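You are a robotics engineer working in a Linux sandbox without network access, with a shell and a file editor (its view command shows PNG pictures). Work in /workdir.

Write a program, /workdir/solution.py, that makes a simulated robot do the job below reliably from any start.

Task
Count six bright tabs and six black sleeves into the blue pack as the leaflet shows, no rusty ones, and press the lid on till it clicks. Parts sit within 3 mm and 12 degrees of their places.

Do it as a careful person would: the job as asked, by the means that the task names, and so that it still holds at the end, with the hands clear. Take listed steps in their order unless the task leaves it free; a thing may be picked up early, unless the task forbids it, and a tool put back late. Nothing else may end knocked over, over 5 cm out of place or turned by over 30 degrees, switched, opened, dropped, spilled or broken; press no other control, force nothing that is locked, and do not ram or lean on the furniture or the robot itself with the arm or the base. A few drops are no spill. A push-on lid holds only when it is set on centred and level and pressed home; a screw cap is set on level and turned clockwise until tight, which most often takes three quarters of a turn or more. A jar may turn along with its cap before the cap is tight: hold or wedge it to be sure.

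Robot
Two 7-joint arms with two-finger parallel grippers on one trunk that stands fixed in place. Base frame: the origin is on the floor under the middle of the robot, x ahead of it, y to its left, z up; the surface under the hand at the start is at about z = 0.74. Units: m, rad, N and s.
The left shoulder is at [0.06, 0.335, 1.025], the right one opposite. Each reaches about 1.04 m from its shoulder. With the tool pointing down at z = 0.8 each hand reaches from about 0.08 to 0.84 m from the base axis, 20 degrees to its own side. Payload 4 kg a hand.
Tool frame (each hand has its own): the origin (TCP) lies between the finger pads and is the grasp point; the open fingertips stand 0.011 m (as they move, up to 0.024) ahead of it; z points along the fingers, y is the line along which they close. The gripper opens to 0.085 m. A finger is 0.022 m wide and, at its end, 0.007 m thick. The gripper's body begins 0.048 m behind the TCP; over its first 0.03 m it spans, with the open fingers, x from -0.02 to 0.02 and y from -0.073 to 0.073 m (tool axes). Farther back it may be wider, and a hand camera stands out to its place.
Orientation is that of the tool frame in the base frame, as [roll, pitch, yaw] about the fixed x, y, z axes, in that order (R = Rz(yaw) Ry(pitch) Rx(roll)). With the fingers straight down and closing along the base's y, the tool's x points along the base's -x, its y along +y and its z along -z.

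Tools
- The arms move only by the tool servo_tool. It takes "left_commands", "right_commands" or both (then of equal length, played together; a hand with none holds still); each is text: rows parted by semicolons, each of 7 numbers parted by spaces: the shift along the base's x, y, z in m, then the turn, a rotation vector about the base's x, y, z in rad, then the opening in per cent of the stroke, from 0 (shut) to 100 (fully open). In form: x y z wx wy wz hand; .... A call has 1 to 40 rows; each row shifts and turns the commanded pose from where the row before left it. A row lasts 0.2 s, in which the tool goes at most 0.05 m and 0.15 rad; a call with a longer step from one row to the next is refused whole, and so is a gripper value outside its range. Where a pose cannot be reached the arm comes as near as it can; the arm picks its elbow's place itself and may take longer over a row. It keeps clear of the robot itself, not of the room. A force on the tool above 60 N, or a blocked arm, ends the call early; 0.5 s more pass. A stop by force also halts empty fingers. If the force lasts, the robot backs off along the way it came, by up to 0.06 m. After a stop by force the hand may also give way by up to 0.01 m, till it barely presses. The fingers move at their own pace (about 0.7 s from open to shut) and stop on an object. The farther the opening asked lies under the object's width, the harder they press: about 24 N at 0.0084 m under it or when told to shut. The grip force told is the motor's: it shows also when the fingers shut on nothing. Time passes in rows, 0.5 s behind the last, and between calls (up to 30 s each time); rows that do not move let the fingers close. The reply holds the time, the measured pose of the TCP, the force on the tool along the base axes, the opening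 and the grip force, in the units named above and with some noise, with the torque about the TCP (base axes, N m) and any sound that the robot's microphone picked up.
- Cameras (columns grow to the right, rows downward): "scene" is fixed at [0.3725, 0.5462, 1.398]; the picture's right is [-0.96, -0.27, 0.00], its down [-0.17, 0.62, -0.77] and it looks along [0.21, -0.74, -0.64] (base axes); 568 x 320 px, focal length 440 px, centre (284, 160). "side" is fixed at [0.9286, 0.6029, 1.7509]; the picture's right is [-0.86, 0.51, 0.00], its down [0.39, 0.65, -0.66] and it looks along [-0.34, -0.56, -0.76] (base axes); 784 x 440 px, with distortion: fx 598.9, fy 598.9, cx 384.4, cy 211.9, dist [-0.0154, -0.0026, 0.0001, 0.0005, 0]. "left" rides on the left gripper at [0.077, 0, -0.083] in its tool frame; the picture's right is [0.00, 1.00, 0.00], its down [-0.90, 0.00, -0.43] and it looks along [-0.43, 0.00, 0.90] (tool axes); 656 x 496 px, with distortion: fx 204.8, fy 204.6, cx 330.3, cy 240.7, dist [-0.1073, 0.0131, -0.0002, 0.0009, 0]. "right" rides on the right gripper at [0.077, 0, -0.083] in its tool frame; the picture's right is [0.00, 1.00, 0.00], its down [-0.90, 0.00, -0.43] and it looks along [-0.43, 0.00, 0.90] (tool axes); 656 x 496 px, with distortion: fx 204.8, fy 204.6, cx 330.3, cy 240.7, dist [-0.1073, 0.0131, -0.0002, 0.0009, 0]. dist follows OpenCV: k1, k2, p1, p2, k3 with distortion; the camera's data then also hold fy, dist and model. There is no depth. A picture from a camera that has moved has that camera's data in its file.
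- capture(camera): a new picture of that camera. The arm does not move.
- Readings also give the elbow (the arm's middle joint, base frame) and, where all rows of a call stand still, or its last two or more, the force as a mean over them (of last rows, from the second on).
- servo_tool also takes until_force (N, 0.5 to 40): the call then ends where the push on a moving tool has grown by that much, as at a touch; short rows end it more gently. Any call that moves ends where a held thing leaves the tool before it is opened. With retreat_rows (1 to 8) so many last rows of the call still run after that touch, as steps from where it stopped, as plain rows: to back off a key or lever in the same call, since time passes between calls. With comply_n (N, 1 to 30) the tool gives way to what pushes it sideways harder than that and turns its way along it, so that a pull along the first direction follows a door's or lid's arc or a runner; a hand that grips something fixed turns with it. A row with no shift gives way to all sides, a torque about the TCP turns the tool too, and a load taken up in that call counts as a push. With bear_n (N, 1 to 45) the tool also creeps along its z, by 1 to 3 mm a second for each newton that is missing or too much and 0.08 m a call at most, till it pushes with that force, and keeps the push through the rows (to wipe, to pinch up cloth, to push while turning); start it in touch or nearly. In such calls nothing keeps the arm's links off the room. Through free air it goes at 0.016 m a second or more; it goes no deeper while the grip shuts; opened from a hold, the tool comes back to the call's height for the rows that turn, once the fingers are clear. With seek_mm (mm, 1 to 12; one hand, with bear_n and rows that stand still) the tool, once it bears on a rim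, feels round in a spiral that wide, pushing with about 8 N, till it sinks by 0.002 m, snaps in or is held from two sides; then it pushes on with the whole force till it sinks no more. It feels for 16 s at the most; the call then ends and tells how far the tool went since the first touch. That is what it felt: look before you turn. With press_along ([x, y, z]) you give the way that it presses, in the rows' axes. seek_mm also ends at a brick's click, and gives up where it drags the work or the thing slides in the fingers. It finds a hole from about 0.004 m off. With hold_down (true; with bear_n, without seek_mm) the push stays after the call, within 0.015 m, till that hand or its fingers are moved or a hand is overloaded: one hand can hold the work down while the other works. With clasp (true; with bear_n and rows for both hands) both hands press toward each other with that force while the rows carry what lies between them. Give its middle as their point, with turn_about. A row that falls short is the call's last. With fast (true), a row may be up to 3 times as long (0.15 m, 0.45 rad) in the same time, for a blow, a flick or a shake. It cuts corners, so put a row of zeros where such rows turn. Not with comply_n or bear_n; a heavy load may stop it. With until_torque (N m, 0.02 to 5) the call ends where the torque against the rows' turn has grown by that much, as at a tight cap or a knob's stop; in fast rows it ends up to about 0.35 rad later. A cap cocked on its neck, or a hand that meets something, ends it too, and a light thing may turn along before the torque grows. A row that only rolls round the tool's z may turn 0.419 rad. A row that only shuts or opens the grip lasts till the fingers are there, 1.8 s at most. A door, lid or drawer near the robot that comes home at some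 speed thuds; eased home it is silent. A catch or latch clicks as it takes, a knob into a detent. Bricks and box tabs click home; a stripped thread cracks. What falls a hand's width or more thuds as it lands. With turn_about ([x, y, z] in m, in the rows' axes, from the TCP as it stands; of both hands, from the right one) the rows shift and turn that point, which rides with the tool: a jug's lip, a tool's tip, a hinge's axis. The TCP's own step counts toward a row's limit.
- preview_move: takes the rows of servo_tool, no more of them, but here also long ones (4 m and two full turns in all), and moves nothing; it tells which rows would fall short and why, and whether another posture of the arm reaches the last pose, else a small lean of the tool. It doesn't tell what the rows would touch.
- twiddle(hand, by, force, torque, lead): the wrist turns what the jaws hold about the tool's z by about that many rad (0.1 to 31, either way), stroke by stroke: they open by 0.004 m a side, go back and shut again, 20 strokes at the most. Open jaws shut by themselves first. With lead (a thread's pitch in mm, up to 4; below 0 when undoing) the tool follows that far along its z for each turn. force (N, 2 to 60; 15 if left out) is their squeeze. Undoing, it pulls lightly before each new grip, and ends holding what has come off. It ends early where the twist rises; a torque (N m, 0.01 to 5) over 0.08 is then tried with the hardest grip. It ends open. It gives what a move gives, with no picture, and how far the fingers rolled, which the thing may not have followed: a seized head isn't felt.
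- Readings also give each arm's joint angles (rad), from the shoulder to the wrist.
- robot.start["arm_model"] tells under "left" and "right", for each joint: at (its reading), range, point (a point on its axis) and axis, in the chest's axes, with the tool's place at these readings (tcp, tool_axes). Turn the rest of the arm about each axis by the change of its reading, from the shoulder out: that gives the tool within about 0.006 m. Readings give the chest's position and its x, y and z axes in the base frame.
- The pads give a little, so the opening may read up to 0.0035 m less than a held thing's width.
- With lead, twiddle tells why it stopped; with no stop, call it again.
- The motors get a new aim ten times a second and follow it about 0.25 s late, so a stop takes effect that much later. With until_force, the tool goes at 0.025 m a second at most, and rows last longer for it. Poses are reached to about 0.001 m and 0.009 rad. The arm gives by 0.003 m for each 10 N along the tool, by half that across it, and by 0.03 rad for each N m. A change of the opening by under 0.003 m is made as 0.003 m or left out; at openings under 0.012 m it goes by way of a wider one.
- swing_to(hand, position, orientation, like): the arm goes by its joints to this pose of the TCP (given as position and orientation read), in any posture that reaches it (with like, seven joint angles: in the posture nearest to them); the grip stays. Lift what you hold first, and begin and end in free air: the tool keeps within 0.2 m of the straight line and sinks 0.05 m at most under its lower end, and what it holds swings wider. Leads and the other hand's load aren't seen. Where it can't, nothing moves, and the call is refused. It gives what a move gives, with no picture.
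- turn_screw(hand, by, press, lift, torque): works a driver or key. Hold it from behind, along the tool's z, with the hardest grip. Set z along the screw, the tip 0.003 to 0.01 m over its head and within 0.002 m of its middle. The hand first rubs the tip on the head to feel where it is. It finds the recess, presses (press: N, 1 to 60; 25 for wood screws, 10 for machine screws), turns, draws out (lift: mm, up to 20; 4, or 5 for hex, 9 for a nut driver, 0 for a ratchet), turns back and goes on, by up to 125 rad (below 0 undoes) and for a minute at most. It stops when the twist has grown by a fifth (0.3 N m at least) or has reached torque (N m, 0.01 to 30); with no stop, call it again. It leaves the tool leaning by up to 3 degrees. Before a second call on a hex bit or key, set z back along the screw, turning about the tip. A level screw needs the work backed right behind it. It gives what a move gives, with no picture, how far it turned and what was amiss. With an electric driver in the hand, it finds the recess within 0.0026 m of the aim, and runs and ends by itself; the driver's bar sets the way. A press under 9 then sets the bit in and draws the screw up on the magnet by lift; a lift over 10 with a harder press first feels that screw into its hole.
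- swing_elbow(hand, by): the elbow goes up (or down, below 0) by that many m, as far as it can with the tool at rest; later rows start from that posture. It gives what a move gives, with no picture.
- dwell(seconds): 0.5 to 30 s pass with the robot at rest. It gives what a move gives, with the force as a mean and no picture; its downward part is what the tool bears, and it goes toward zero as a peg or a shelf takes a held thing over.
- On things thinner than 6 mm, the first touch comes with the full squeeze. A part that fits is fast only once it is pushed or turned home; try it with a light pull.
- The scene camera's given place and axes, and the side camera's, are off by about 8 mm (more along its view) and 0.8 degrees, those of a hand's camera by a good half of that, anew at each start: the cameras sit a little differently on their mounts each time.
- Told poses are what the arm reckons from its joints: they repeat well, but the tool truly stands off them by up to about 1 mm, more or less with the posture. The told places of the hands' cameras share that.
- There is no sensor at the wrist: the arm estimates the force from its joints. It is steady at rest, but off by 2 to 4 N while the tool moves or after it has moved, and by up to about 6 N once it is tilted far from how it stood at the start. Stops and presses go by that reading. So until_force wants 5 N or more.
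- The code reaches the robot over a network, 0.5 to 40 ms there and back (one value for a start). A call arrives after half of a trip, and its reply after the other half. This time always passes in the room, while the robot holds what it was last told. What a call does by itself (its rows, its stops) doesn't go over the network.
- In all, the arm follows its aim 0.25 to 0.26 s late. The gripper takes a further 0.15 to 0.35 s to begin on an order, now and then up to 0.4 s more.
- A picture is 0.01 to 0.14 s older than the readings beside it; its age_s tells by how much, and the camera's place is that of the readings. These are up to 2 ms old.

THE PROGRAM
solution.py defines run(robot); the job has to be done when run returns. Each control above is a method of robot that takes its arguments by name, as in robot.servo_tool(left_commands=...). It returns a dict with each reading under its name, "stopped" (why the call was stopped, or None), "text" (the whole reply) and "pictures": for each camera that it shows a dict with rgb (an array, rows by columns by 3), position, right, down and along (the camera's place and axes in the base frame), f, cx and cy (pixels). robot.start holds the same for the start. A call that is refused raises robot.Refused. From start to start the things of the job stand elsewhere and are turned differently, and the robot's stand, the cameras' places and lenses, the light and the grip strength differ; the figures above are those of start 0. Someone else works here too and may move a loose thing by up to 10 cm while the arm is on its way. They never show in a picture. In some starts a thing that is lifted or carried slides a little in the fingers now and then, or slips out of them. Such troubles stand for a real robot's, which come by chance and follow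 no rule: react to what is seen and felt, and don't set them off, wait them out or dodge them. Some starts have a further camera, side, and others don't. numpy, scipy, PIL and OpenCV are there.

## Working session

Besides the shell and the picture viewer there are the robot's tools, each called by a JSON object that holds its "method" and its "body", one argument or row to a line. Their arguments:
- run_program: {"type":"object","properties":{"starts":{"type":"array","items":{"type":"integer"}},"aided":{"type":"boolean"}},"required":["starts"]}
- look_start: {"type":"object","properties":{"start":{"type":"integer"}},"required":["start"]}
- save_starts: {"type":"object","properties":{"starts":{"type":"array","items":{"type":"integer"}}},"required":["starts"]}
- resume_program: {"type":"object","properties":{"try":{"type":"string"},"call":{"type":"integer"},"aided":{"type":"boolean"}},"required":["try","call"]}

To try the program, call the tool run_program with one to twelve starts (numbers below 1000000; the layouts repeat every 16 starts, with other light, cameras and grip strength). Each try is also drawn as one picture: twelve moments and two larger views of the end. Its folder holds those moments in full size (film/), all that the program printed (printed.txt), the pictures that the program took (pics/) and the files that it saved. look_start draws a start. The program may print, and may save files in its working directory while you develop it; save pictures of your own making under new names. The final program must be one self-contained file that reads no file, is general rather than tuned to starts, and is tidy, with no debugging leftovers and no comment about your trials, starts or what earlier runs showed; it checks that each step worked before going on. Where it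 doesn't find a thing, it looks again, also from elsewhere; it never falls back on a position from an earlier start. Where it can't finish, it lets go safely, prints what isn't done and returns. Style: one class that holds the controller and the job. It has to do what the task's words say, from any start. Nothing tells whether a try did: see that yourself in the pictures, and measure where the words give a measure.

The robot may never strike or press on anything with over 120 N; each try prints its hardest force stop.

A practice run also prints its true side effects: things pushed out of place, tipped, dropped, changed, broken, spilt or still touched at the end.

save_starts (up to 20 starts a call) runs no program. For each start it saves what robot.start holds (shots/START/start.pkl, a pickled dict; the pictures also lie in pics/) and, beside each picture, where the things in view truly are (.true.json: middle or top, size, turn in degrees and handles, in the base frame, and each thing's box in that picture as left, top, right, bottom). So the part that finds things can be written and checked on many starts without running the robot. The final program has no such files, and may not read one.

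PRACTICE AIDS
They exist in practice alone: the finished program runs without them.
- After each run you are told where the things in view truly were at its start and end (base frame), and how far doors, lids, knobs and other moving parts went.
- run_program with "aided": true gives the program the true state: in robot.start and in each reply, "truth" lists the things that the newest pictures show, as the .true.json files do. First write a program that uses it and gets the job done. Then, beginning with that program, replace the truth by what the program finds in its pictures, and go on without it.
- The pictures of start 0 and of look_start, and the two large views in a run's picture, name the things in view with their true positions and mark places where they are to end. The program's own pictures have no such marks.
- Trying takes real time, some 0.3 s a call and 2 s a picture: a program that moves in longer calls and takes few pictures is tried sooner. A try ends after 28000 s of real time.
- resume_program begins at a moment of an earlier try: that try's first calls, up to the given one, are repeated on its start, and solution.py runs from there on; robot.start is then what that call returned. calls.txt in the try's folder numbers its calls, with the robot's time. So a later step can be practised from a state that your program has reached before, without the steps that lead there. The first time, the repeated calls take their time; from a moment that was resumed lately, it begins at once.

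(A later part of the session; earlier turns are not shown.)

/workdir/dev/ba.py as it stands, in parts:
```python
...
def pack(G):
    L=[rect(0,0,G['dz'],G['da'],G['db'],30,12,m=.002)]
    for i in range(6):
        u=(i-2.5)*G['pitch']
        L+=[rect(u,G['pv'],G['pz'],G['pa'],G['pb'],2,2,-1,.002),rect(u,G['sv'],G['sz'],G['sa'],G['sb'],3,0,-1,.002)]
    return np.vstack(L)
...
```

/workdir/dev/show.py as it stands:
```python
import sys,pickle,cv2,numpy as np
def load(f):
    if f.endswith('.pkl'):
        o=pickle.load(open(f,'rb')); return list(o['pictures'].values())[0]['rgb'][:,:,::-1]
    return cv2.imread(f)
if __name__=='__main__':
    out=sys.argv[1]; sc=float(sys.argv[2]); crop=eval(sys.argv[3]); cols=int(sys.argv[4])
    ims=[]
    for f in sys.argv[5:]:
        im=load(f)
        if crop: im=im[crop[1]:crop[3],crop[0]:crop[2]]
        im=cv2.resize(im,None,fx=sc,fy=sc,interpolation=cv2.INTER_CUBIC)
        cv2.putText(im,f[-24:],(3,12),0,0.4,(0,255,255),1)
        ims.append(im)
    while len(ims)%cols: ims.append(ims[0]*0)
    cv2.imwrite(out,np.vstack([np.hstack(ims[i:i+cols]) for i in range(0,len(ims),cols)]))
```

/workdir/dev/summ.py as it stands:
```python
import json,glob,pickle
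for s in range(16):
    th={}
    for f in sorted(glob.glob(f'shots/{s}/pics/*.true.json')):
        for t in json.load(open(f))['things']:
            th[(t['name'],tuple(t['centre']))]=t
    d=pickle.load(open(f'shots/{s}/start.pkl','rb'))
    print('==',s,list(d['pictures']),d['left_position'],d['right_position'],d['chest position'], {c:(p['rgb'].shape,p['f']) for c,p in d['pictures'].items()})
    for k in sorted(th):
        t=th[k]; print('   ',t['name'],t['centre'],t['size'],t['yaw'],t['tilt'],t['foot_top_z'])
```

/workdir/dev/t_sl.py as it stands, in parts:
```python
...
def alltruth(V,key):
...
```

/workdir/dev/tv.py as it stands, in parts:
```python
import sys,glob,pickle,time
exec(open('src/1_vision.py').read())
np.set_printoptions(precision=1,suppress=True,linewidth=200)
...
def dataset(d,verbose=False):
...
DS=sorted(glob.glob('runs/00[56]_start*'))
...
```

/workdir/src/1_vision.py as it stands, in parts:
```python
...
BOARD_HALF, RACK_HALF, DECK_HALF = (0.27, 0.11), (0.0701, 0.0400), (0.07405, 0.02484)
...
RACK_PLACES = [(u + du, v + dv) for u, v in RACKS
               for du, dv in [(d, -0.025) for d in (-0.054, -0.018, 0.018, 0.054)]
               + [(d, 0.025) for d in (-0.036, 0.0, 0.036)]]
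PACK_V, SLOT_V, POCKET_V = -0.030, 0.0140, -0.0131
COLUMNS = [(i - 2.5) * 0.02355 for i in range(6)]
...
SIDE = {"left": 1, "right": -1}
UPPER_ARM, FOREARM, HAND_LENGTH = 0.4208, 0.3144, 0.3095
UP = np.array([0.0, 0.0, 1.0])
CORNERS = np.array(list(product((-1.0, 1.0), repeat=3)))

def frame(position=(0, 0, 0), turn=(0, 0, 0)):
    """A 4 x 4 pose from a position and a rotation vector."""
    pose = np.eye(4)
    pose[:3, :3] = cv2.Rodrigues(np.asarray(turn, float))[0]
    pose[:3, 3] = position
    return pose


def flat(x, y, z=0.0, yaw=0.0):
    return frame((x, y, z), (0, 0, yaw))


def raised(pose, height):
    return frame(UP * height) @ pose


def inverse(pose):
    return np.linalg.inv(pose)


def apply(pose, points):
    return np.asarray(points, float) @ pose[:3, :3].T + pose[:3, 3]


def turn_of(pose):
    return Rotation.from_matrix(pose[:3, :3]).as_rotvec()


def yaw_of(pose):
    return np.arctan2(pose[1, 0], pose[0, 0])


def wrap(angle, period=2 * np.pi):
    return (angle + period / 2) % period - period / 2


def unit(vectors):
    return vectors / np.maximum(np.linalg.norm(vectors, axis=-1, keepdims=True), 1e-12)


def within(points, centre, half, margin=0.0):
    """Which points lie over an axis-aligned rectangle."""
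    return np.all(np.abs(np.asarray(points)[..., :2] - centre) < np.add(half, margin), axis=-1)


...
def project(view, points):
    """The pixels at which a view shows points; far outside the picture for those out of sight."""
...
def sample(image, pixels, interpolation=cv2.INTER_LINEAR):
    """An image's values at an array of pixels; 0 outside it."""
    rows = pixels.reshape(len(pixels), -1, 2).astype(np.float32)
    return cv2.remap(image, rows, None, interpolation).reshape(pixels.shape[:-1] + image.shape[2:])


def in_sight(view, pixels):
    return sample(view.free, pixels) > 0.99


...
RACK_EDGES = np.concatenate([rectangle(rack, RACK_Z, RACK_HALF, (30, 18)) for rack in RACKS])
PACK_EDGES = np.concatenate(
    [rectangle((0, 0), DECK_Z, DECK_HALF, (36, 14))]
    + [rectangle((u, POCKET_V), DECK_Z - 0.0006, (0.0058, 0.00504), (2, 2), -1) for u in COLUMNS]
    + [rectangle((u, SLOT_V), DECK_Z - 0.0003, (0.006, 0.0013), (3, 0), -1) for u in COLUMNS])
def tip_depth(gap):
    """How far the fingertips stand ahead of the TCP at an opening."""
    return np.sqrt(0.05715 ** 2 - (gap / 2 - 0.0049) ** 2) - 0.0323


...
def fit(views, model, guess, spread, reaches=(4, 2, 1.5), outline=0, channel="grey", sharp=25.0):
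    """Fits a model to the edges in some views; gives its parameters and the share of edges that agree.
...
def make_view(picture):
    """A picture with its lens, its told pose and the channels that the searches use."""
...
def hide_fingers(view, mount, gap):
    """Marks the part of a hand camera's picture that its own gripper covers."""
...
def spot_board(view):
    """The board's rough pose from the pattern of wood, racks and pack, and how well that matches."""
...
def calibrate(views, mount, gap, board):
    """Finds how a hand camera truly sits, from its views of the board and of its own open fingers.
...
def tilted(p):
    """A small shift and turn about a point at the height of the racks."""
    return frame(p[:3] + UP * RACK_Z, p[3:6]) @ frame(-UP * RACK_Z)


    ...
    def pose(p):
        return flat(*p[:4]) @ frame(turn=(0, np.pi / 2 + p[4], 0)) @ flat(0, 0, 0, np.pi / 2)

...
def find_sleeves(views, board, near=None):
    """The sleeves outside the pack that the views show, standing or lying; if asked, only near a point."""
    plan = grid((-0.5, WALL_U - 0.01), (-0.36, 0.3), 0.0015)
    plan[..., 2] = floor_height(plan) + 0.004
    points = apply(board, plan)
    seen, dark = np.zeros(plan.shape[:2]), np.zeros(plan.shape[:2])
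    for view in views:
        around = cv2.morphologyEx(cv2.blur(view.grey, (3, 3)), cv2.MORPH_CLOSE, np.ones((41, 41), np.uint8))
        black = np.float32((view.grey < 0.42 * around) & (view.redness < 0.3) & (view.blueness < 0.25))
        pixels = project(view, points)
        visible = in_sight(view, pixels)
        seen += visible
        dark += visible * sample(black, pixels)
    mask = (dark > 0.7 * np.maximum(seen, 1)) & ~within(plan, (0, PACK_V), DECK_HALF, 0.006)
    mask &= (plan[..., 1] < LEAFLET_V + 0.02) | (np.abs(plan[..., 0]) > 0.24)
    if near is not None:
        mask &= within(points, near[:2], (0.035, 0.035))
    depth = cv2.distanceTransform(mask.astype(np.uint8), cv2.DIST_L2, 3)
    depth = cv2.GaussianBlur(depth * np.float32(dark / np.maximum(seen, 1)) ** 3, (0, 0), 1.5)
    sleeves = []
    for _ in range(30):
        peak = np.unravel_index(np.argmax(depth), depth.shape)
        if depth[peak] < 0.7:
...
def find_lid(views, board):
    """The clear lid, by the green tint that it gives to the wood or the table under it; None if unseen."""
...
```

```bash
cd /workdir && cat > dev/t2.py <<'EOF'
exec(open('dev/t_sl.py').read().split("if __name__=='__main__':\n  for")[0])
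for d in DS:
    if d[-2:] not in ('17','18','30'): continue
    V,board=dataset(d); T=alltruth(V,'sleeve')
    vs=[v for v in V.values() if v.name.startswith('sur')]
    S=find_sleeves(vs,board)
    for t in T:
        if min(np.linalg.norm(s.pose[:3,3]-t['centre']) for s in S)>0.005:
            c=np.array(t['centre']); print(d[-2:],c*1000,apply(inverse(board),c)*1000,t['tilt'])
            for v in vs:
                px=project(v,(c-UP*0.006)[None])
                if in_sight(v,px)[0]:
                    around = cv2.morphologyEx(cv2.blur(v.grey, (3, 3)), cv2.MORPH_CLOSE, np.ones((41, 41), np.uint8))
                    print('   ',v.name,px[0],sample(v.grey,px),sample(around,px),sample(v.redness,px)*10,sample(v.blueness,px)*10)
EOF
python3 dev/t2.py; python3 dev/show.py dev/a.png 0.75 None 4 runs/006_start30/sur_*.pkl
```

```text
17 [694. 150. 759.] [-171.9   67.6  759. ] 0
    sur_left_0 [298.1 283.4] [14.9] [185.9] [2.2] [-3.4]
    sur_left_1 [313.8 162.6] [44.5] [172.1] [1.2] [-1.4]
    sur_left_2 [537.9 184.4] [14.8] [183.7] [1.2] [-2.4]
    sur_right_0 [584.1 240.2] [10.7] [171.3] [2.8] [-3.4]
    sur_right_1 [644.5 113.9] [12.1] [153.2] [2.5] [-2.6]
    sur_right_2 [472.  109.6] [15.3] [170.2] [2.4] [-2.8]
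    sur_right_3 [465.1 261. ] [10.5] [161.4] [2.2] [-2.3]
17 [757. -89. 750.] [ 70.7 115.  750. ] 0
    sur_left_0 [145.9 280.9] [111.] [161.5] [-0.2] [-0.6]
    sur_left_1 [125.8 179.4] [117.1] [164.5] [-0.5] [-0.2]
    sur_left_2 [296.1 171.6] [14.6] [148.2] [1.3] [-1.5]
    sur_left_3 [269.9 299.8] [40.1] [162.9] [2.] [-2.8]
    sur_right_1 [437.4 174.3] [7.9] [152.3] [1.1] [-1.8]
    sur_right_2 [251.6 185.8] [9.] [120.9] [1.8] [-1.8]
18 [520.  99. 759.] [-142.9  -87.4  759. ] 0
    sur_left_0 [293.  160.6] [43.9] [157.8] [1.1] [-1.1]
    sur_left_3 [460.3 188.7] [12.1] [160.8] [2.1] [-3.]
    sur_right_0 [600.1 133.9] [12.2] [162.7] [3.1] [-3.1]
    sur_right_3 [450.1 148.1] [15.4] [162.1] [2.6] [-3.8]
30 [707. -60. 759.] [ -6.5  98.6 759. ] 0
    sur_left_0 [184.6 279.4] [12.5] [152.8] [2.8] [-3.5]
    sur_left_1 [171.7 161.6] [13.] [141.8] [1.7] [-2.5]
    sur_left_2 [364.2 166.6] [17.3] [126.5] [1.2] [-1.9]
    sur_left_3 [320.3 297.3] [11.6] [163.] [3.2] [-4.1]
    sur_right_0 [485.9 280.2] [11.5] [175.4] [3.] [-3.3]
    sur_right_1 [509.1 175.7] [15.7] [187.7] [2.8] [-3.5]
    sur_right_2 [328.3 187.3] [27.8] [136.2] [1.1] [-1.3]
    sur_right_3 [350.6 300.1] [18.5] [180.5] [2.9] [-3.7]
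30 [680.  42. 759.] [-107.1   66.7  759. ] 0
    sur_left_1 [254.4 141. ] [21.8] [148.5] [1.5] [-2.1]
    sur_left_2 [475.9 157.9] [11.6] [140.9] [2.5] [-2.8]
    sur_left_3 [392.8 288.3] [8.3] [165.3] [2.8] [-4.]
    sur_right_0 [552.  250.5] [11.4] [176.7] [3.3] [-4.3]
    sur_right_1 [589.  139.6] [14.9] [193.] [2.9] [-3.6]
    sur_right_2 [421.  141.9] [14.4] [168.6] [2.5] [-3.2]
    sur_right_3 [421.9 272.2] [13.] [181.5] [3.2] [-4.1]
```

View /workdir/dev/a.png

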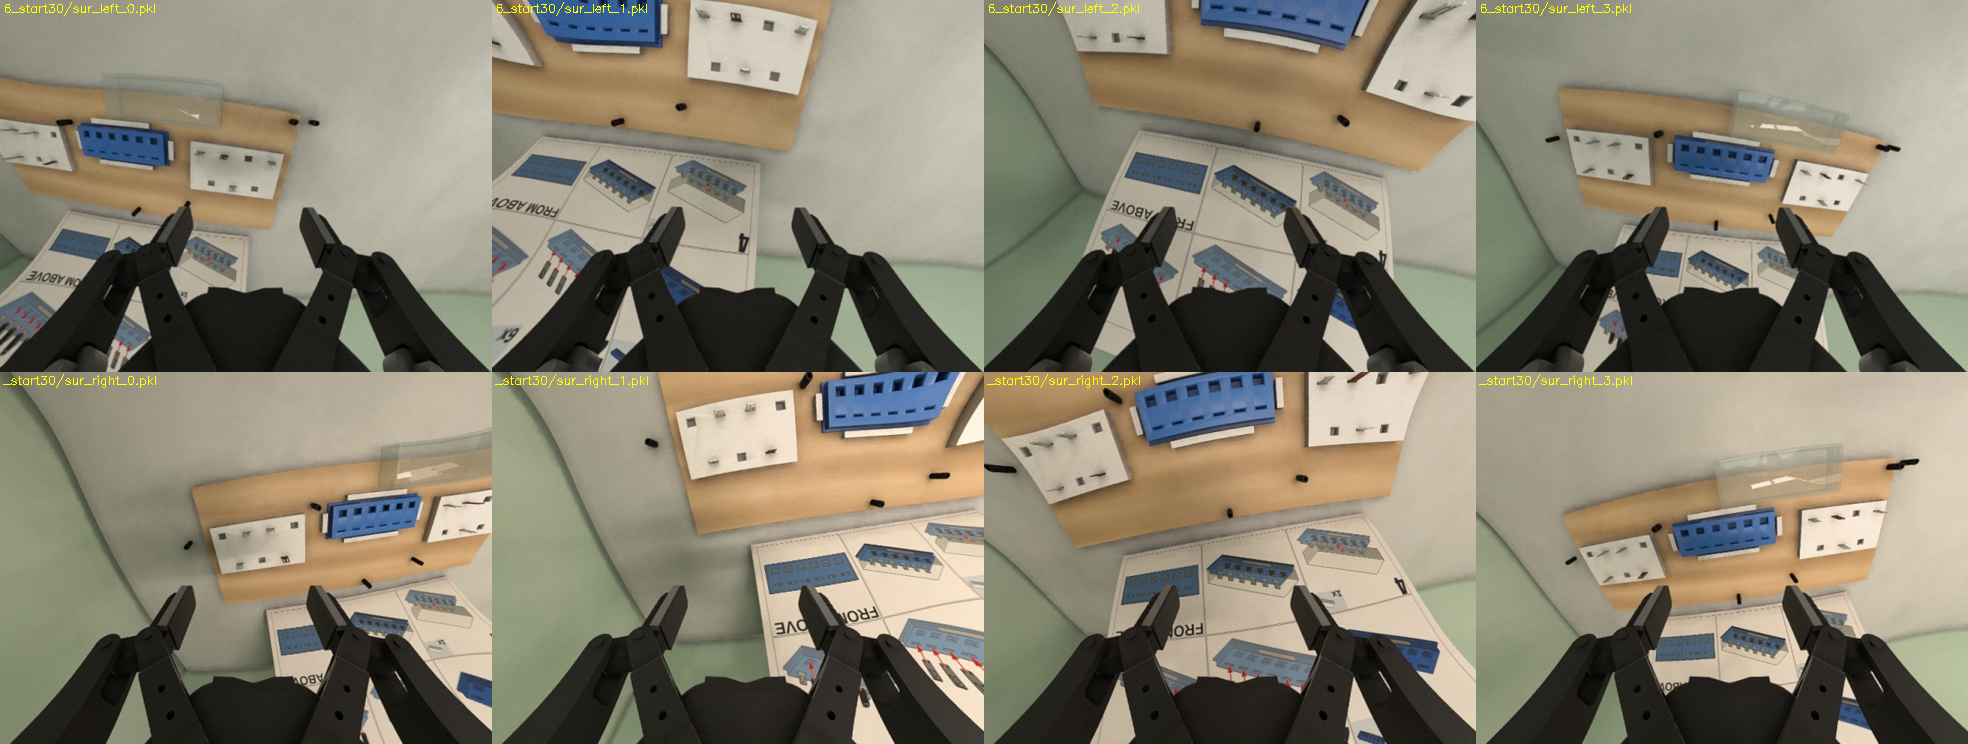

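```bash
cd /workdir && python3 - <<'EOF'
s=open('src/1_vision.py').read()
s=s.replace("""black = np.float32((view.grey < 0.42 * around) & (view.redness < 0.3) & (view.blueness < 0.25))""","""black = np.float32(view.grey < 0.42 * around)""")
s=s.replace("""    mask = (dark > 0.7 * np.maximum(seen, 1)) & ~within(plan, (0, PACK_V), DECK_HALF, 0.006)
""","""    mask = (dark > 0.55 * np.maximum(seen, 1)) & ~within(plan, (0, PACK_V), DECK_HALF, 0.008)
    mask &= ~np.any([within(plan, place, (0.008, 0.008)) for place in RACK_PLACES], axis=0)
""")
open('src/1_vision.py','w').write(s)
EOF
python3 dev/t_sl.py | grep -v lid; python3 dev/show.py dev/a.png 0.75 None 4 runs/005_start11/sur_right*.pkl runs/006_start26/sur_*_[23].pkl
```

```text
_start0 6 6 0.5s [1.1 S 1.00 3] [1.1 S 1.00 8] [0.6 S 1.00 9] [0.8 S 1.00 -6] [1.0 S 0.99 -7] [1.0 S 0.98 13]
start11 6 6 0.6s [1.1 S 0.94 -18] [0.5 S 0.92 -14] [0.8 S 0.92 -14] [1.7 S 0.91 -11] [1.0 S 0.89 2] [2.4 L 0.82]
_start9 6 6 0.6s [0.7 S 0.99 -7] [0.4 S 0.99 13] [0.5 S 0.97 5] [0.6 L 0.97] [0.7 S 0.96 -14] [0.4 S 0.94 -8]
start17 6 5 0.5s [0.7 S 0.99 3] [0.5 S 0.97 4] [1.2 S 0.97 3] [0.8 S 0.96 -7] [0.6 S 0.96 -9]
start18 6 6 0.6s [0.4 S 1.00 -12] [0.9 S 1.00 -12] [0.9 S 0.99 -18] [0.4 S 0.97 -0] [0.5 S 0.97 -7] [0.8 S 0.82 10]
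start19 6 6 1.1s [2.1 S 0.89 5] [0.7 S 0.79 -8] [2.1 S 0.79 8] [2.1 S 0.78 -15] [0.8 S 0.76 -33] [0.4 S 0.73 14]
start20 6 6 0.6s [0.5 S 0.98 -0] [0.5 S 0.97 2] [0.6 S 0.97 -7] [0.3 S 0.94 1] [0.6 S 0.93 2] [1.0 L 0.77]
start21 6 6 0.5s [0.4 S 1.00 9] [0.8 S 1.00 -9] [0.9 S 1.00 -13] [0.9 S 1.00 15] [0.8 S 0.97 8] [0.6 S 0.96 -4]
start23 6 6 0.6s [0.8 L 0.95] [0.9 S 0.91 17] [0.3 S 0.91 12] [1.0 S 0.90 -3] [0.3 S 0.88 -2] [0.6 S 0.81 16]
start24 6 7 0.6s [0.7 S 1.00 -17] [0.5 S 1.00 -6] [1.3 S 1.00 -14] [0.8 S 0.97 -12] [0.4 S 0.92 18] [0.6 S 0.87 -13] [8.8 L! 0.76]
start26 6 6 0.8s [1.1 S 0.97 1] [1.3 S 0.96 -12] [0.5 S 0.93 4] [0.4 S 0.91 5] [0.7 S 0.79 16] [0.7 S 0.79 12]
start28 6 6 0.6s [0.7 S 0.98 -5] [0.9 S 0.93 5] [0.8 S 0.93 -6] [0.5 S 0.92 -8] [0.4 L 0.79] [1.4 L 0.75]
start29 6 6 0.5s [0.9 S 0.97 19] [0.5 S 0.96 11] [1.3 S 0.92 -8] [1.1 S 0.91 -9] [0.7 S 0.91 -15] [0.3 S 0.88 17]
start30 6 7 0.9s [1.1 S 0.92 30] [1.6 S 0.85 -15] [1.2 S 0.84 30] [0.4 S 0.77 -14] [0.6 S 0.72 10] [0.6 S 0.68 8] [9.3 L! 0.62]
start31 6 6 0.6s [0.8 S 0.99 -3] [0.8 S 0.99 7] [0.5 S 0.99 2] [1.1 S 0.98 2] [0.6 S 0.95 -1] [1.2 L 0.81]
```

View /workdir/dev/a.png

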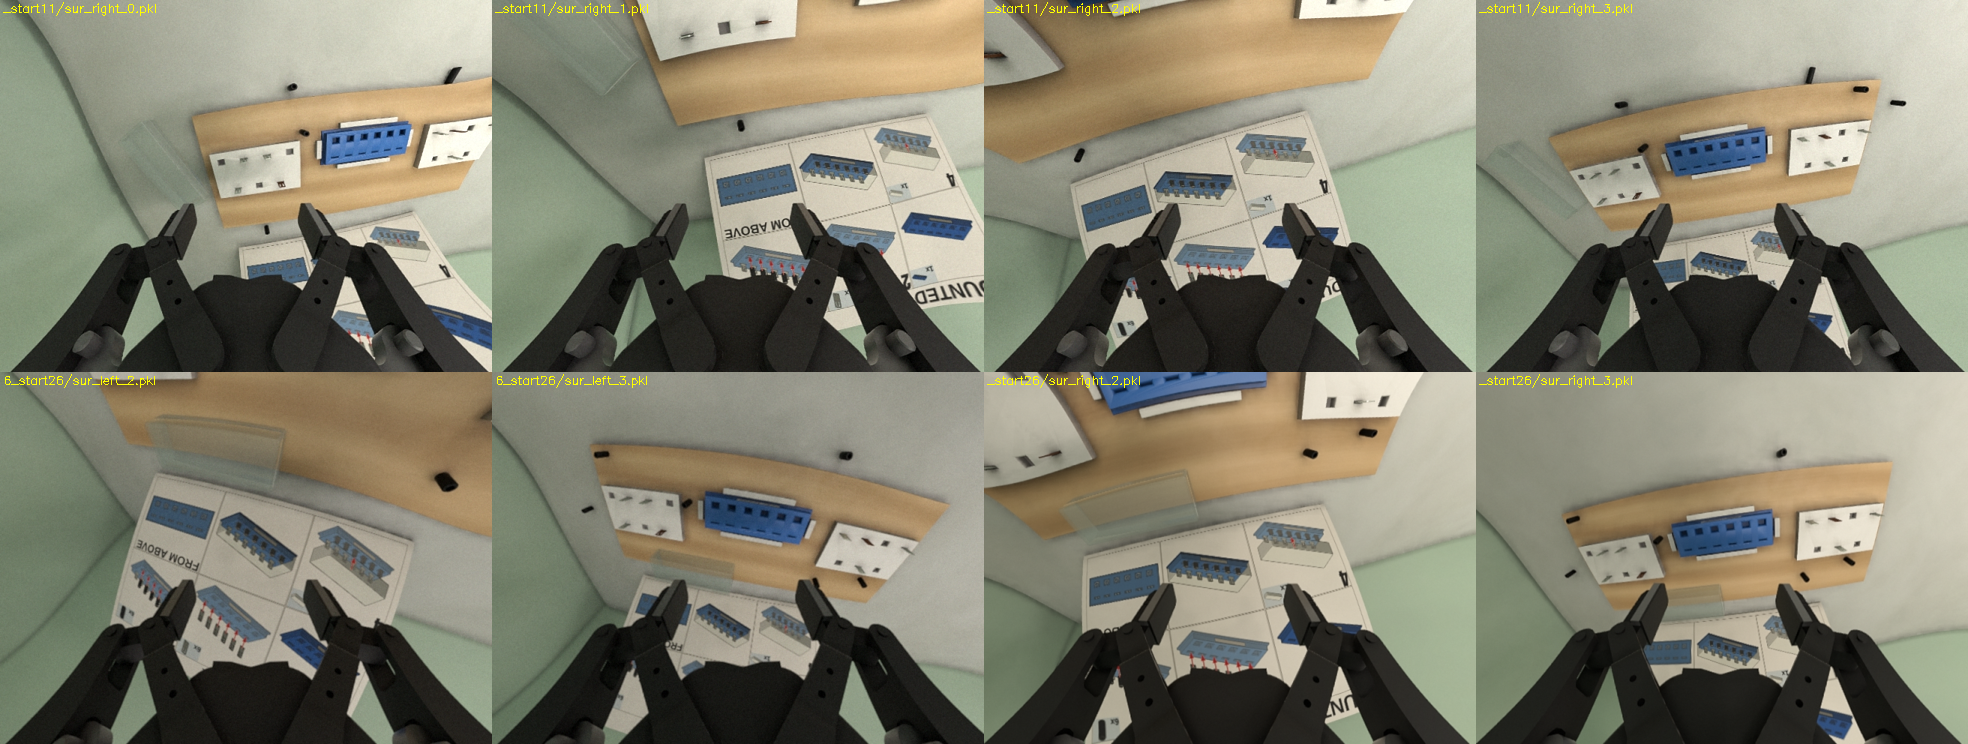

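```bash
cd /workdir && df -h . | tail -1; du -sh runs; ls runs/006_start30/pics | head -8; head -8 runs/006_start30/calls.txt | cut -c1-200; python3 - <<'EOF'
import pickle,cv2,glob,numpy as np
o=pickle.load(open('runs/006_start30/sur_right_0.pkl','rb')); a=o['pictures']['right']['rgb']
for f in sorted(glob.glob('runs/006_start30/pics/*right.png'))[:4]:
    print(f,np.abs(cv2.imread(f)[:,:,::-1].astype(int)-a).max())
print({k:v for k,v in o['pictures']['right'].items() if k!='rgb'})
print(o['state'])
print([t for t in o['truth'] if 'leaf' in t['name'] or 'pack' in t['name']])
d=pickle.load(open('shots/0/start.pkl','rb')); print(d['arm_model']['right'])
EOF
python3 dev/summ.py | grep -E "leaflet|blue pack" | cut -c1-110 | head -14
```

```text
/dev/vda        252G  2.1G   80G   3% /
686M	runs
000_left.json
000_left.png
000_right.json
000_right.png
000_scene.json
000_scene.png
000_side.json
000_side.png
1 4.3 s swing_to
2 8.1 s swing_to
3 11.1 s servo_tool
4 11.1 s capture
5 12.8 s servo_tool
6 12.9 s capture
7 15.0 s servo_tool
8 15.0 s capture
runs/006_start30/pics/000_right.png 242
runs/006_start30/pics/005_right.png 0
runs/006_start30/pics/007_right.png 228
runs/006_start30/pics/010_right.png 208
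{'position': array([ 0.4954, -0.2447,  0.9811]), 'right': array([0.2029, 0.9791, 0.0099]), 'down': array([ 0.8837, -0.1874,  0.4291]), 'along': array([ 0.4219, -0.0784, -0.9033]), 'f': 204.8, 'cx': 330.3, 'cy': 240.7, 'fy': 204.6, 'dist': array([-0.1073,  0.0131, -0.0002,  0.0009,  0.    ]), 'model': 'radial', 'age_s': 0.089}
{'stopped': None, 'time_s': 11.1, 'left_position': [0.4006, 0.27, 1.0004], 'left_orientation': [-3.141, 0.002, -1.569], 'left_force': [-0.8, 0.4, -0.6], 'left_mean force': [-0.97, 0.38, -0.57], 'left_moment': [0.09, -0.03, 0.14], 'left_finger_gap': 0.0851, 'left_grasp_force': 0.1, 'left_joint angles': [0.113, 0.147, -0.068, 1.857, 0.012, 1.14, 1.384], 'left_elbow': [0.121, 0.3289, 1.4411], 'right_position': [0.5696, -0.2591, 0.8996], 'right_orientation': [3.135, 0.0, 2.937], 'right_force': [-0.9, 1.1, 1.7], 'right_mean force': [-0.43, 0.98, 1.66], 'right_moment': [-0.02, -0.02, -0.03], 'right_finger_gap': 0.0851, 'right_grasp_force': 0.2, 'right_joint angles': [-0.021, 0.634, -0.253, 1.48, 0.164, 1.045, 2.67], 'right_elbow': [0.3081, -0.3409, 1.3648], "right joints allow a turn about the tool's z of": [6.283, -1.047], 'chest position': [0.0001, 0.0001, 1.0246], 'chest axes': [[1.0, 0.0, 0.0], [0.0, 1.0, 0.0], [0.0, 0.0, 1.0]]}
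[{'name': 'clear pack lid', 'centre': [0.511, 0.022, 0.765], 'size': [0.155, 0.057, 0.032], 'yaw': 88.0, 'tilt': 0, 'foot_top_z': [0.749, 0.781]}, {'name': 'blue pack', 'centre': [0.579, -0.06, 0.755], 'size': [0.155, 0.057, 0.013], 'yaw': -93.0, 'tilt': 0, 'foot_top_z': [0.749, 0.762]}]
{'at': [-0.44401, 0.3166, -1.07861, 1.54339, 0.281, 1.4488, 2.4932], 'range': [[-3.05433, 3.05433], [-2.19911, 2.19911], [-3.05433, 3.05433], [0.03491, 2.53073], [-3.05433, 3.05433], [-2.04204, 2.04204], [-3.05433, 3.05433]], 'point': [[0.06, -0.33, -0.1284], [0.0577, -0.3349, 0.0], [0.1141, -0.3688, 0.1999], [0.1698, -0.3919, 0.4016], [0.3312, -0.262, 0.3781], [0.4149, -0.1984, 0.3653], [0.415, -0.1983, 0.1978]], 'axis': [[0.0, 0.0, 1.0], [0.4295, 0.9031, 0.0], [-0.2812, 0.1338, -0.9503], [-0.5534, 0.7864, 0.2745], [-0.7914, -0.5992, 0.1211], [-0.6037, 0.7972, -0.0008], [-0.001, 0.0002, 1.0]], 'slides': [False, False, False, False, False, False, False], 'tcp': [0.4151, -0.1983, 0.0558], 'tool_axes': [[-1.0, 0.0003, -0.001], [0.0003, 1.0, -0.0002], [0.001, -0.0002, -1.0]]}
    blue pack [0.607, -0.08, 0.755] [0.155, 0.057, 0.013] -93.0 0 [0.749, 0.762]
    blue pack [0.608, -0.027, 0.755] [0.155, 0.057, 0.013] -86.0 0 [0.749, 0.762]
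    blue pack [0.575, -0.045, 0.755] [0.155, 0.057, 0.013] -91.0 0 [0.749, 0.762]
    blue pack [0.598, 0.007, 0.755] [0.155, 0.057, 0.013] -88.0 0 [0.749, 0.762]
    blue pack [0.663, -0.117, 0.755] [0.155, 0.057, 0.013] -97.0 0 [0.749, 0.762]
    blue pack [0.682, -0.005, 0.755] [0.155, 0.057, 0.013] -87.0 0 [0.749, 0.762]
    blue pack [0.612, -0.119, 0.755] [0.155, 0.057, 0.013] -93.0 0 [0.749, 0.762]
    blue pack [0.641, -0.084, 0.755] [0.155, 0.057, 0.013] -87.0 0 [0.749, 0.762]
    blue pack [0.669, -0.05, 0.755] [0.155, 0.057, 0.013] -94.0 0 [0.749, 0.762]
    blue pack [0.663, -0.131, 0.755] [0.155, 0.057, 0.013] -94.0 0 [0.749, 0.762]
    blue pack [0.67, -0.104, 0.755] [0.155, 0.057, 0.013] -94.0 0 [0.749, 0.762]
    blue pack [0.68, 0.016, 0.755] [0.155, 0.057, 0.013] -85.0 0 [0.749, 0.762]
    blue pack [0.637, -0.005, 0.755] [0.155, 0.057, 0.013] -84.0 0 [0.749, 0.762]
    blue pack [0.578, -0.06, 0.755] [0.155, 0.057, 0.013] -93.0 0 [0.749, 0.762]
```

```bash
cd /workdir && cat > src/2_reach.py <<'EOF'


def aimed(tips, yaw, lean=0.0, roll=0.0, gap=0.01):
    """The tool's pose with its fingertips at a point; at yaw 0 the camera is on the side of -x.

    The fingers lean toward the camera's side by lean, and about the tool's x by roll.
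    """
    attitude = frame(turn=(0, lean, 0)) @ frame(turn=(roll, 0, 0))
    return flat(*tips, yaw) @ attitude @ DOWN @ frame((0, 0, -tip_depth(gap)))


def wrist_from_shoulder(hand, pose):
    return apply(pose, (0, 0, -HAND_LENGTH)) - SHOULDER * (1, SIDE[hand], 1)


def split(hand, pose):
    """A tool pose as position, tilt from straight down, and yaw counted the way that the wrist can turn."""
    tilt = unit(np.cross(-UP, pose[:3, 2])) * np.arccos(np.clip(-pose[2, 2], -1, 1))
    wrist = wrist_from_shoulder(hand, pose)
    middle = np.arctan2(wrist[1], wrist[0]) + SIDE[hand] * MID_TWIST
    return np.r_[pose[:3, 3], tilt, middle + wrap(yaw_of(frame(turn=-tilt) @ pose @ DOWN) - middle)]


def path(hand, start, end, step):
    """Poses from start to end, one for each row of a move."""
    first, last = split(hand, start), split(hand, end)
    way = last - first
    count = np.ceil(max(np.linalg.norm(way[:3]) / step, (np.linalg.norm(way[3:6]) + abs(way[6])) / 0.14, 1))
    return [frame(p[:3], p[3:6]) @ flat(0, 0, 0, p[6]) @ DOWN for p in np.linspace(first, last, int(count) + 1)[1:]]
EOF
python3 - <<'EOF'
s=open('/workdir/src/1_vision.py').read()
s=s.replace("""UP = np.array([0.0, 0.0, 1.0])
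""","""SHOULDER, MID_TWIST, OPEN = np.array([0.06, 0.335, 1.0247]), 2.88, 0.085
UP, DOWN = np.array([0.0, 0.0, 1.0]), np.diag([-1.0, 1.0, -1.0, 1.0])
""")
open('/workdir/src/1_vision.py','w').write(s)
EOF
cat > src/3_job.py <<'EOF'


class Packer:
    """The controller of both arms, and the job."""

    def __init__(self, robot):
        self.robot, self.state = robot, robot.start
        self.gap = dict.fromkeys(SIDE, OPEN)
        self.correction = {}
        self.board = self.pack = None

    def tool(self, hand):
        return frame(self.state[hand + "_position"],
                     Rotation.from_euler("xyz", self.state[hand + "_orientation"]).as_rotvec())

    def play(self, hand, rows, **limits):
        """Plays rows of shifts and turns; tells whether they all ran."""
        for first in range(0, len(rows), 40):
            text = ";".join(" ".join(f"{value:.6f}" for value in (*row, 100 * self.gap[hand] / OPEN))
                            for row in rows[first:first + 40])
            self.state = self.robot.servo_tool(**{hand + "_commands": text}, **limits)
            if self.state["stopped"]:
                return False
        return True

    def move(self, hand, *targets, step=0.035, **limits):
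        poses = [self.tool(hand)]
        for target in targets:
            poses += path(hand, poses[-1], target, step)
        rows = [np.r_[(b - a)[:3, 3], turn_of(b @ inverse(a))] for a, b in zip(poses, poses[1:])]
        return self.play(hand, rows + [np.zeros(6)] * 2, **limits)

    def grip(self, hand, gap):
        """Sets the fingers and gives the opening at which they stop."""
        self.gap[hand] = gap
        self.play(hand, np.zeros((3, 6)))
        return self.state[hand + "_finger_gap"]

    def look(self, hand):
        view = make_view(self.robot.capture(camera=hand)["pictures"][hand])
        view.tool = self.tool(hand)
        if hand in self.correction:
            view.pose = view.told @ self.correction[hand]
            hide_fingers(view, inverse(view.tool) @ view.pose, self.state[hand + "_finger_gap"])
        return view

    def home(self, hand):
        pose = flat(0.40, SIDE[hand] * 0.27, 1.0, SIDE[hand] * np.pi / 2) @ DOWN
        self.state = self.robot.swing_to(hand=hand, position=pose[:3, 3].tolist(), like=[0.2, 0.15, 0, 1.86, 0, 1.13, 1.4],
                                         orientation=Rotation.from_matrix(pose[:3, :3]).as_euler("xyz").tolist())

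    def survey(self, hand):
        side, views = SIDE[hand], []
        for u, v, z, twist in ((0.2, -0.03, 0.9, 0.3), (0.2, 0.1, 0.9, 0.3), (0, 0.1, 0.9, 0.15), (0, -0.03, 0.9, 0.15),
                               (0.03, 0, 0.82, 0.15), (0.09, -0.03, 0.82, 3.6)):
            self.move(hand, self.reachable(hand, self.board @ flat(-side * u, v, z, np.pi / 2 + side * twist) @ DOWN))
            views.append(self.look(hand))
        mounts = [inverse(view.tool) @ view.told for view in views]
        mount = frame(np.mean([m[:3, 3] for m in mounts], axis=0), np.mean([turn_of(m) for m in mounts], axis=0))
        self.correction[hand], self.board = calibrate(views, mount, self.state[hand + "_finger_gap"], self.board)
        self.pack = self.board @ flat(0, PACK_V)
        for view in views:
            view.pose = view.told @ self.correction[hand]
            hide_fingers(view, mount @ self.correction[hand], OPEN)
        return views

    def reachable(self, hand, pose):
        outward = unit(np.cross(-UP, wrist_from_shoulder(hand, pose)))
        for lean in np.arange(0, 0.9, 0.03):
            leaned = frame(pose[:3, 3], outward * lean) @ frame(turn=turn_of(pose))
            if np.linalg.norm(wrist_from_shoulder(hand, leaned)) < 0.712:
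                break
        return leaned
EOF
cat > dev/wrap.py <<'EOF'


import pickle as _pk, time as _time
np.set_printoptions(precision=2, suppress=True, linewidth=220)
def LOG(*a):
    print(*a, file=open('log.txt', 'a'))
class Rec:
    def __init__(s, r):
        s.r, s.start, s.Refused, s.n, s.truth = r, r.start, r.Refused, 0, r.start.get('truth')
        s.f = open('rec.pkl', 'wb'); s.save('start', {}, r.start)
    def save(s, name, kw, o):
        o = dict(o)
        if o.get('pictures'):
            o['pictures'] = {c: {**p, 'rgb': cv2.imencode('.png', p['rgb'], [cv2.IMWRITE_PNG_COMPRESSION, 1])[1]} for c, p in o['pictures'].items()}
        _pk.dump((name, kw, o), s.f); s.f.flush()
    def __getattr__(s, name):
        def call(**kw):
            s.n += 1
            try: o = getattr(s.r, name)(**kw)
            except s.Refused as e:
                LOG(f'  #{s.n} {name} REFUSED', e); s.save(name, kw, {'refused': str(e)}); raise
            s.save(name, kw, o)
            if o.get('truth'): s.truth = o['truth']
            h = kw.get('hand') or kw.get('camera') or ('left' if 'left_commands' in kw else 'right')
            if 'time_s' in o:
                extra = {k: v for k, v in o.items() if not k.startswith(('left', 'right', 'chest')) and k not in ('stopped', 'text', 'time_s', 'pictures', 'truth')}
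                LOG(f'  #{s.n} {name[:5]} {h[0]} t={o["time_s"]}', o[h + '_position'], 'F', o.get(h + '_mean force', o[h + '_force']), 'gap', o[h + '_finger_gap'], o[h + '_grasp_force'],
                    {k: v for k, v in kw.items() if 'comm' not in k and name == 'servo_tool'} or '', o['stopped'] or '', extra or '')
            else: LOG(f'  #{s.n} {name} {h}', o['text'][:200] if name != 'capture' else '')
            return o
        return call
EOF
cat > dev/exp1.py <<'EOF'


def err(c,h,T):
    E=inverse(T)@c.tool(h); return (apply(E,(0,0,.04))-(0,0,.04))*1000, turn_of(E)*1000
def sight(view,pose,edges):
    p,share=fit([view],lambda p: apply(pose@tilted(p),edges),np.zeros(6),[.003,.003,.0005,.002,.002,.02],(5,3,2,1.5))
    LOG('sight',p*1000,share); return pose@tilted(p)
def TR(r,key,board):
    for t in r.truth:
        if key in t['name']: LOG('   T',t['name'],apply(inverse(board),t['centre'])*1000,t['yaw']-round(np.degrees(yaw_of(board))),t['tilt'])
def run(robot):
    r=Rec(robot); c=Packer(r); h='right'
    c.board=max([spot_board(make_view(p)) for p in robot.start['pictures'].values()],key=lambda s:s[0])[1]
    c.home('right'); c.home('left')
    views=c.survey(h)
    S=find_sleeves(views,c.board); L=find_lid(views,c.board)
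    _pk.dump((c.board,c.correction,S,L),open('state.pkl','wb'))
    c.move('left',c.board@flat(-.16,-.03,.84,np.pi)@frame(turn=(0,.6,0))@flat(0,0,0,np.pi)@DOWN)
    for place,col in (((.167,-.035),5),((.203,-.035),4),((.221,.015),3)):
        c.gap[h]=.014
        c.move(h,c.board@aimed((*place,.81),0),c.board@aimed((*place,.79),0))
        B=sight(c.look(h),c.board,RACK_EDGES)
        T=B@aimed((*place,.780),0); c.move(h,T); LOG('err',*err(c,h,T))
        T=B@aimed((*place,.766),0); c.move(h,T,step=.004,until_force=8); LOG('err',*err(c,h,T))
        c.grip(h,0)
        c.move(h,raised(T,.015),step=.004)
        c.move(h,raised(T,.05),c.pack@aimed((COLUMNS[col],SLOT_V,.816),0),c.pack@aimed((COLUMNS[col],SLOT_V,.795),0))
        P=sight(c.look(h),c.pack,PACK_EDGES); TR(r,'bright',c.pack)
        for z in (.787,.782,.779):
            T=P@aimed((COLUMNS[col],SLOT_V,z),0); c.move(h,T); LOG('err',*err(c,h,T))
        c.look('left')
        T=P@aimed((COLUMNS[col],SLOT_V,.762),0); c.move(h,T,step=.0015,until_force=6); LOG('err',*err(c,h,T))
        c.grip(h,0)
        c.grip(h,.014)
        c.move(h,raised(T,.05)); c.look(h); TR(r,'bright',c.pack); TR(r,'blue',c.pack); c.look('left')
EOF
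cat > dev/build.sh <<'EOF'
#!/bin/sh
# usage: build.sh [dev files...]   (no args: final)
cd /workdir
if [ $# -eq 0 ]; then cat src/[1-9]*.py > solution.py; else cat src/[1-9]*.py dev/wrap.py "$@" > solution.py; fi
python3 -m py_compile solution.py && rm -rf __pycache__
EOF
sh dev/build.sh dev/exp1.py
```

```text
(no output)
```

{"method": "run_program", "body": {
  "starts": [0],
  "aided": true
}}

```text
start 0: the program ran to its end; ended at 99 s after 69 calls; force stops 0; side effects: none; picture: runs/007_start0/film.png
truly, at the start (base frame, m): bright steel tab middle [0.616, 0.158, 0.764], turned -93.0 degrees; black plastic sleeve middle [0.746, 0.126, 0.759], turned 126.0 degrees; black plastic sleeve middle [0.511, -0.006, 0.75], turned -22.0 degrees; bright steel tab middle [0.663, 0.102, 0.764], turned -93.0 degrees; black plastic sleeve middle [0.579, 0.15, 0.759], turned -87.0 degrees; black plastic sleeve middle [0.761, -0.034, 0.75], turned -63.0 degrees; black plastic sleeve middle [0.56, -0.292, 0.759], turned -106.0 degrees; black plastic sleeve middle [0.524, -0.158, 0.759], turned -37.0 degrees; clear pack lid middle [0.715, -0.154, 0.765], turned -112.0 degrees; rusty reject tab middle [0.612, 0.087, 0.764], turned -93.0 degrees; blue pack middle [0.607, -0.08, 0.755], turned -93.0 degrees; counting work board middle [0.637, -0.082, 0.75], turned -93.0 degrees
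truly, at the end (base frame, m): bright steel tab middle [0.616, 0.158, 0.764], turned -93.0 degrees; black plastic sleeve middle [0.746, 0.126, 0.759], turned 126.0 degrees; bright steel tab middle [0.61, 0.051, 0.764], turned -93.0 degrees; black plastic sleeve middle [0.511, -0.006, 0.75], turned -22.0 degrees; bright steel tab middle [0.663, 0.102, 0.764], turned -93.0 degrees; black plastic sleeve middle [0.579, 0.15, 0.759], turned -87.0 degrees; black plastic sleeve middle [0.761, -0.034, 0.75], turned -63.0 degrees; bright steel tab middle [0.618, -0.139, 0.765], turned -93.0 degrees; black plastic sleeve middle [0.56, -0.292, 0.759], turned -106.0 degrees; black plastic sleeve middle [0.524, -0.158, 0.759], turned -36.0 degrees; clear pack lid middle [0.715, -0.154, 0.765], turned -112.0 degrees; rusty reject tab middle [0.612, 0.087, 0.764], turned -93.0 degrees; blue pack middle [0.607, -0.08, 0.755], turned -93.0 degrees; counting work board middle [0.637, -0.082, 0.75], turned -93.0 degrees; counted pack leaflet middle [0.887, -0.064, 0.873], turned -93.0 degrees
```

```bash
cd /workdir && sed -n '15,200p' runs/007_start0/log.txt | grep -v "T bright steel tab \[-" | cut -c1-230; ls runs/007_start0/pics/*.png | tail -16 | tr '\n' ' '
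```

```text
  #15 servo l t=33.4 [0.6159, 0.0778, 0.8406] F [-1.34, 0.4, 0.21] gap 0.0851 0.1   
  #16 servo r t=37.5 [0.5922, -0.2471, 0.8154] F [-0.63, -1.38, 0.52] gap 0.0144 0.3   
  #17 capture right 
sight [ 0.05  0.2   0.36  0.04 -0.69 -0.1 ] 1.0
  #18 servo r t=38.7 [0.5927, -0.2469, 0.8053] F [-2.03, -1.44, 0.7] gap 0.0144 0.1   
err [ 0.14 -0.03  0.02] [ 3.62 -2.31 -3.57]
  #19 servo r t=40.4 [0.5924, -0.2466, 0.7916] F [-0.64, -2.18, 2.84] gap 0.0144 0.1 {'until_force': 8}  
err [ 0.48  0.02 -0.28] [-5.56 -1.3  -3.58]
  #20 servo r t=42.1 [0.5928, -0.2477, 0.7915] F [-1.07, -2.48, 1.88] gap 0.0008 17.2   
  #21 servo r t=43.8 [0.5923, -0.247, 0.806] F [-0.66, -1.29, -0.61] gap 0.0008 16.9   
  #22 servo r t=46.1 [0.6173, -0.1406, 0.8197] F [-0.58, -0.3, -0.76] gap 0.0008 16.5   
  #23 capture right 
sight [ 0.11  0.2   0.1  -0.11 -0.73  2.46] 0.7492685847330925
  #24 servo r t=47.2 [0.6179, -0.1402, 0.8125] F [-0.64, -0.79, 0.1] gap 0.0008 17.0   
err [-0.03 -0.02 -0.51] [ 0.3  -3.27 -1.02]
  #25 servo r t=48.3 [0.6179, -0.1405, 0.8069] F [-2.65, -1.45, 1.12] gap 0.0008 16.6   
err [0.19 0.24 0.09] [-5.72  9.71  6.01]
  #26 servo r t=49.4 [0.6176, -0.1398, 0.8036] F [-0.37, -1.02, 0.75] gap 0.0008 16.8   
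err [ 0.36 -0.34  0.39] [ 0.29 -3.27 -3.02]
  #27 capture left 
  #28 servo r t=52.4 [0.6177, -0.1398, 0.7925] F [-0.8, -1.1, 2.6] gap 0.0008 16.8 {'until_force': 6} stopped in row 12 (right hand): the force on the tool changed by as much as was asked; the commanded pose now lies on the row's 
err [ 0.37 -0.29 -5.51] [ 1.48 -3.27 -3.01]
  #29 servo r t=53.5 [0.6178, -0.1399, 0.7925] F [-0.73, -0.98, 2.43] gap 0.0008 16.8   
  #30 servo r t=55.0 [0.6178, -0.1398, 0.7925] F [-0.66, -0.97, 2.25] gap 0.0141 0.1   
  #31 servo r t=56.3 [0.6182, -0.1399, 0.8369] F [-0.32, -2.3, -0.15] gap 0.0141 0.0   
  #32 capture right 
   T bright steel tab [ 57.61  14.37 765.  ] 0.0 0
   T blue pack [ -0.67   0.01 755.  ] 0.0 0
  #33 capture left 
  #34 servo r t=58.5 [0.5904, -0.2833, 0.8151] F [-0.97, -1.35, 0.39] gap 0.0141 0.1   
  #35 capture right 
sight [ 0.36  0.29  0.33  0.06 -1.18 -0.03] 1.0
  #36 servo r t=59.7 [0.5899, -0.2836, 0.805] F [-0.67, -0.4, 0.15] gap 0.0141 0.0   
err [-0.11 -0.91  0.42] [5.65 4.19 3.48]
  #37 servo r t=61.4 [0.5912, -0.283, 0.7912] F [-1.15, -0.89, 1.33] gap 0.0141 0.1 {'until_force': 8}  
err [0.3  0.8  0.22] [-5.54 -2.81 -3.52]
  #38 servo r t=62.9 [0.5909, -0.2829, 0.7912] F [-2.41, -0.78, 1.84] gap 0.0008 16.3   
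  #39 servo r t=64.6 [0.5907, -0.2832, 0.8074] F [-2.55, -1.97, -1.39] gap 0.0008 16.7   
  #40 servo r t=66.9 [0.619, -0.117, 0.8193] F [-1.21, -0.73, 0.12] gap 0.0008 16.3   
  #41 capture right 
sight [-0.21  0.18  0.25 -0.15 -0.14  3.52] 0.726686340769132
  #42 servo r t=68.0 [0.6192, -0.1169, 0.812] F [0.26, -1.79, 0.42] gap 0.0008 15.9   
err [-0.49 -0.01  0.1 ] [ 0.26 -1.86 -2.96]
  #43 servo r t=69.1 [0.6191, -0.1158, 0.8069] F [0.05, -2.17, 2.45] gap 0.0008 16.8   
err [ 0.6  -0.17  0.2 ] [ 0.26 -1.86 -2.96]
  #44 servo r t=70.2 [0.6198, -0.1168, 0.8045] F [-0.56, -1.45, -0.01] gap 0.0008 16.9   
err [ 0.    0.45 -0.4 ] [3.42 7.15 6.03]
  #45 capture left 
  #46 servo r t=73.3 [0.6198, -0.1168, 0.792] F [-3.3, -1.1, 0.8] gap 0.0008 16.5 {'until_force': 6} stopped in row 13 (right hand): the force on the tool changed by as much as was asked; the commanded pose now lies on the row's l
err [-0.36  0.58 -4.9 ] [ 0.44 -1.86 -2.96]
  #47 servo r t=74.4 [0.6199, -0.1168, 0.792] F [-3.22, -1.02, 0.46] gap 0.0008 16.5   
  #48 servo r t=75.9 [0.6199, -0.1168, 0.792] F [-3.13, -0.98, 0.3] gap 0.0141 0.1   
  #49 servo r t=77.2 [0.6194, -0.1171, 0.8375] F [0.06, -1.4, -0.45] gap 0.0141 0.0   
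  #50 capture right 
   T bright steel tab [ 57.61  14.37 765.  ] 0.0 0
   T blue pack [ -0.67   0.01 755.  ] 0.0 0
  #51 capture left 
  #52 servo r t=79.6 [0.6391, -0.3032, 0.8147] F [-0.65, -0.83, 0.06] gap 0.0141 0.1   
  #53 capture right 
sight [ 0.16  0.4   0.12 -0.04 -0.8  -0.12] 1.0
  #54 servo r t=80.8 [0.6398, -0.304, 0.8054] F [-0.85, -1.52, -0.27] gap 0.0141 0.1   
err [ 0.07  0.19 -0.26] [0.37 0.8  0.41]
  #55 servo r t=82.5 [0.6392, -0.304, 0.7906] F [0.34, -1.15, 1.42] gap 0.0141 0.1 {'until_force': 8}  
err [ 0.05 -0.41  0.54] [0.37 0.8  0.41]
  #56 servo r t=84.2 [0.6393, -0.304, 0.7906] F [0.46, -1.09, 1.61] gap 0.0008 16.6   
  #57 servo r t=85.9 [0.6397, -0.3039, 0.8068] F [-1.13, -1.01, -1.04] gap 0.0008 16.8   
  #58 servo r t=88.6 [0.6197, -0.0934, 0.82] F [-0.91, -2.03, -0.95] gap 0.0008 16.5   
  #59 capture right 
sight [-0.03  0.43  0.12  0.03 -0.15  2.97] 0.7750531806945801
  #60 servo r t=89.7 [0.6208, -0.0926, 0.8115] F [-0.25, -0.29, 0.34] gap 0.0008 16.2   
err [0.58 0.04 0.47] [0.43 0.15 3.49]
  #61 servo r t=90.8 [0.6213, -0.0939, 0.8074] F [-1.51, -2.13, 0.59] gap 0.0008 16.6   
err [-0.69  0.6  -0.43] [ 0.62  0.15 -5.51]
  #62 servo r t=91.9 [0.6199, -0.0929, 0.8034] F [-0.27, -0.82, 0.25] gap 0.0008 16.8   
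err [ 0.23 -0.77  0.57] [-1.57  0.14  3.49]
  #63 capture left 
  #64 servo r t=94.8 [0.6211, -0.0925, 0.7917] F [-2.2, -1.4, 0.4] gap 0.0008 16.6 {'until_force': 6} stopped in row 12 (right hand): the force on the tool changed by as much as was asked; the commanded pose now lies on the row's 
err [ 0.7   0.41 -4.73] [-1.57  0.15 -5.51]
  #65 servo r t=95.9 [0.6212, -0.0925, 0.7917] F [-2.09, -1.39, 0.06] gap 0.0008 16.8   
  #66 servo r t=97.4 [0.6212, -0.0925, 0.7917] F [-2.01, -1.37, -0.15] gap 0.0141 0.1   
  #67 servo r t=98.7 [0.6206, -0.0927, 0.8372] F [-0.1, -1.62, -0.46] gap 0.0141 0.1   
  #68 capture right 
   T bright steel tab [ 34.53  15.05 765.  ] 0.0 0
   T bright steel tab [ 10.51  14.68 765.  ] 0.0 0
   T blue pack [ -0.67   0.01 755.  ] 0.0 0
  #69 capture left 
runs/007_start0/pics/018_right.png runs/007_start0/pics/022_right.png runs/007_start0/pics/030_right.png runs/007_start0/pics/035_left.png runs/007_start0/pics/041_right.png runs/007_start0/pics/042_left.png runs/007_start0/pics/044_right.png runs/007_start0/pics/052_right.png runs/007_start0/pics/056_left.png runs/007_start0/pics/062_right.png runs/007_start0/pics/063_left.png runs/007_start0/pics/066_right.png runs/007_start0/pics/073_right.png runs/007_start0/pics/078_left.png runs/007_start0/pics/084_right.png runs/007_start0/pics/085_left.png 
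```

```bash
cd /workdir && P=runs/007_start0/pics; python3 dev/show.py dev/a.png 2 "(180,130,480,380)" 3 $P/022_right.png $P/030_right.png $P/041_right.png $P/078_left.png $P/084_right.png $P/085_left.png; grep "#28" runs/007_start0/log.txt
```

```text
  #28 servo r t=52.4 [0.6177, -0.1398, 0.7925] F [-0.8, -1.1, 2.6] gap 0.0008 16.8 {'until_force': 6} stopped in row 12 (right hand): the force on the tool changed by as much as was asked; the commanded pose now lies on the row's line, as far along as the tool got {'stopped in row 12 (right hand)': "the force on the tool changed by as much as was asked; the commanded pose now lies on the row's line, as far along as the tool got"}
```

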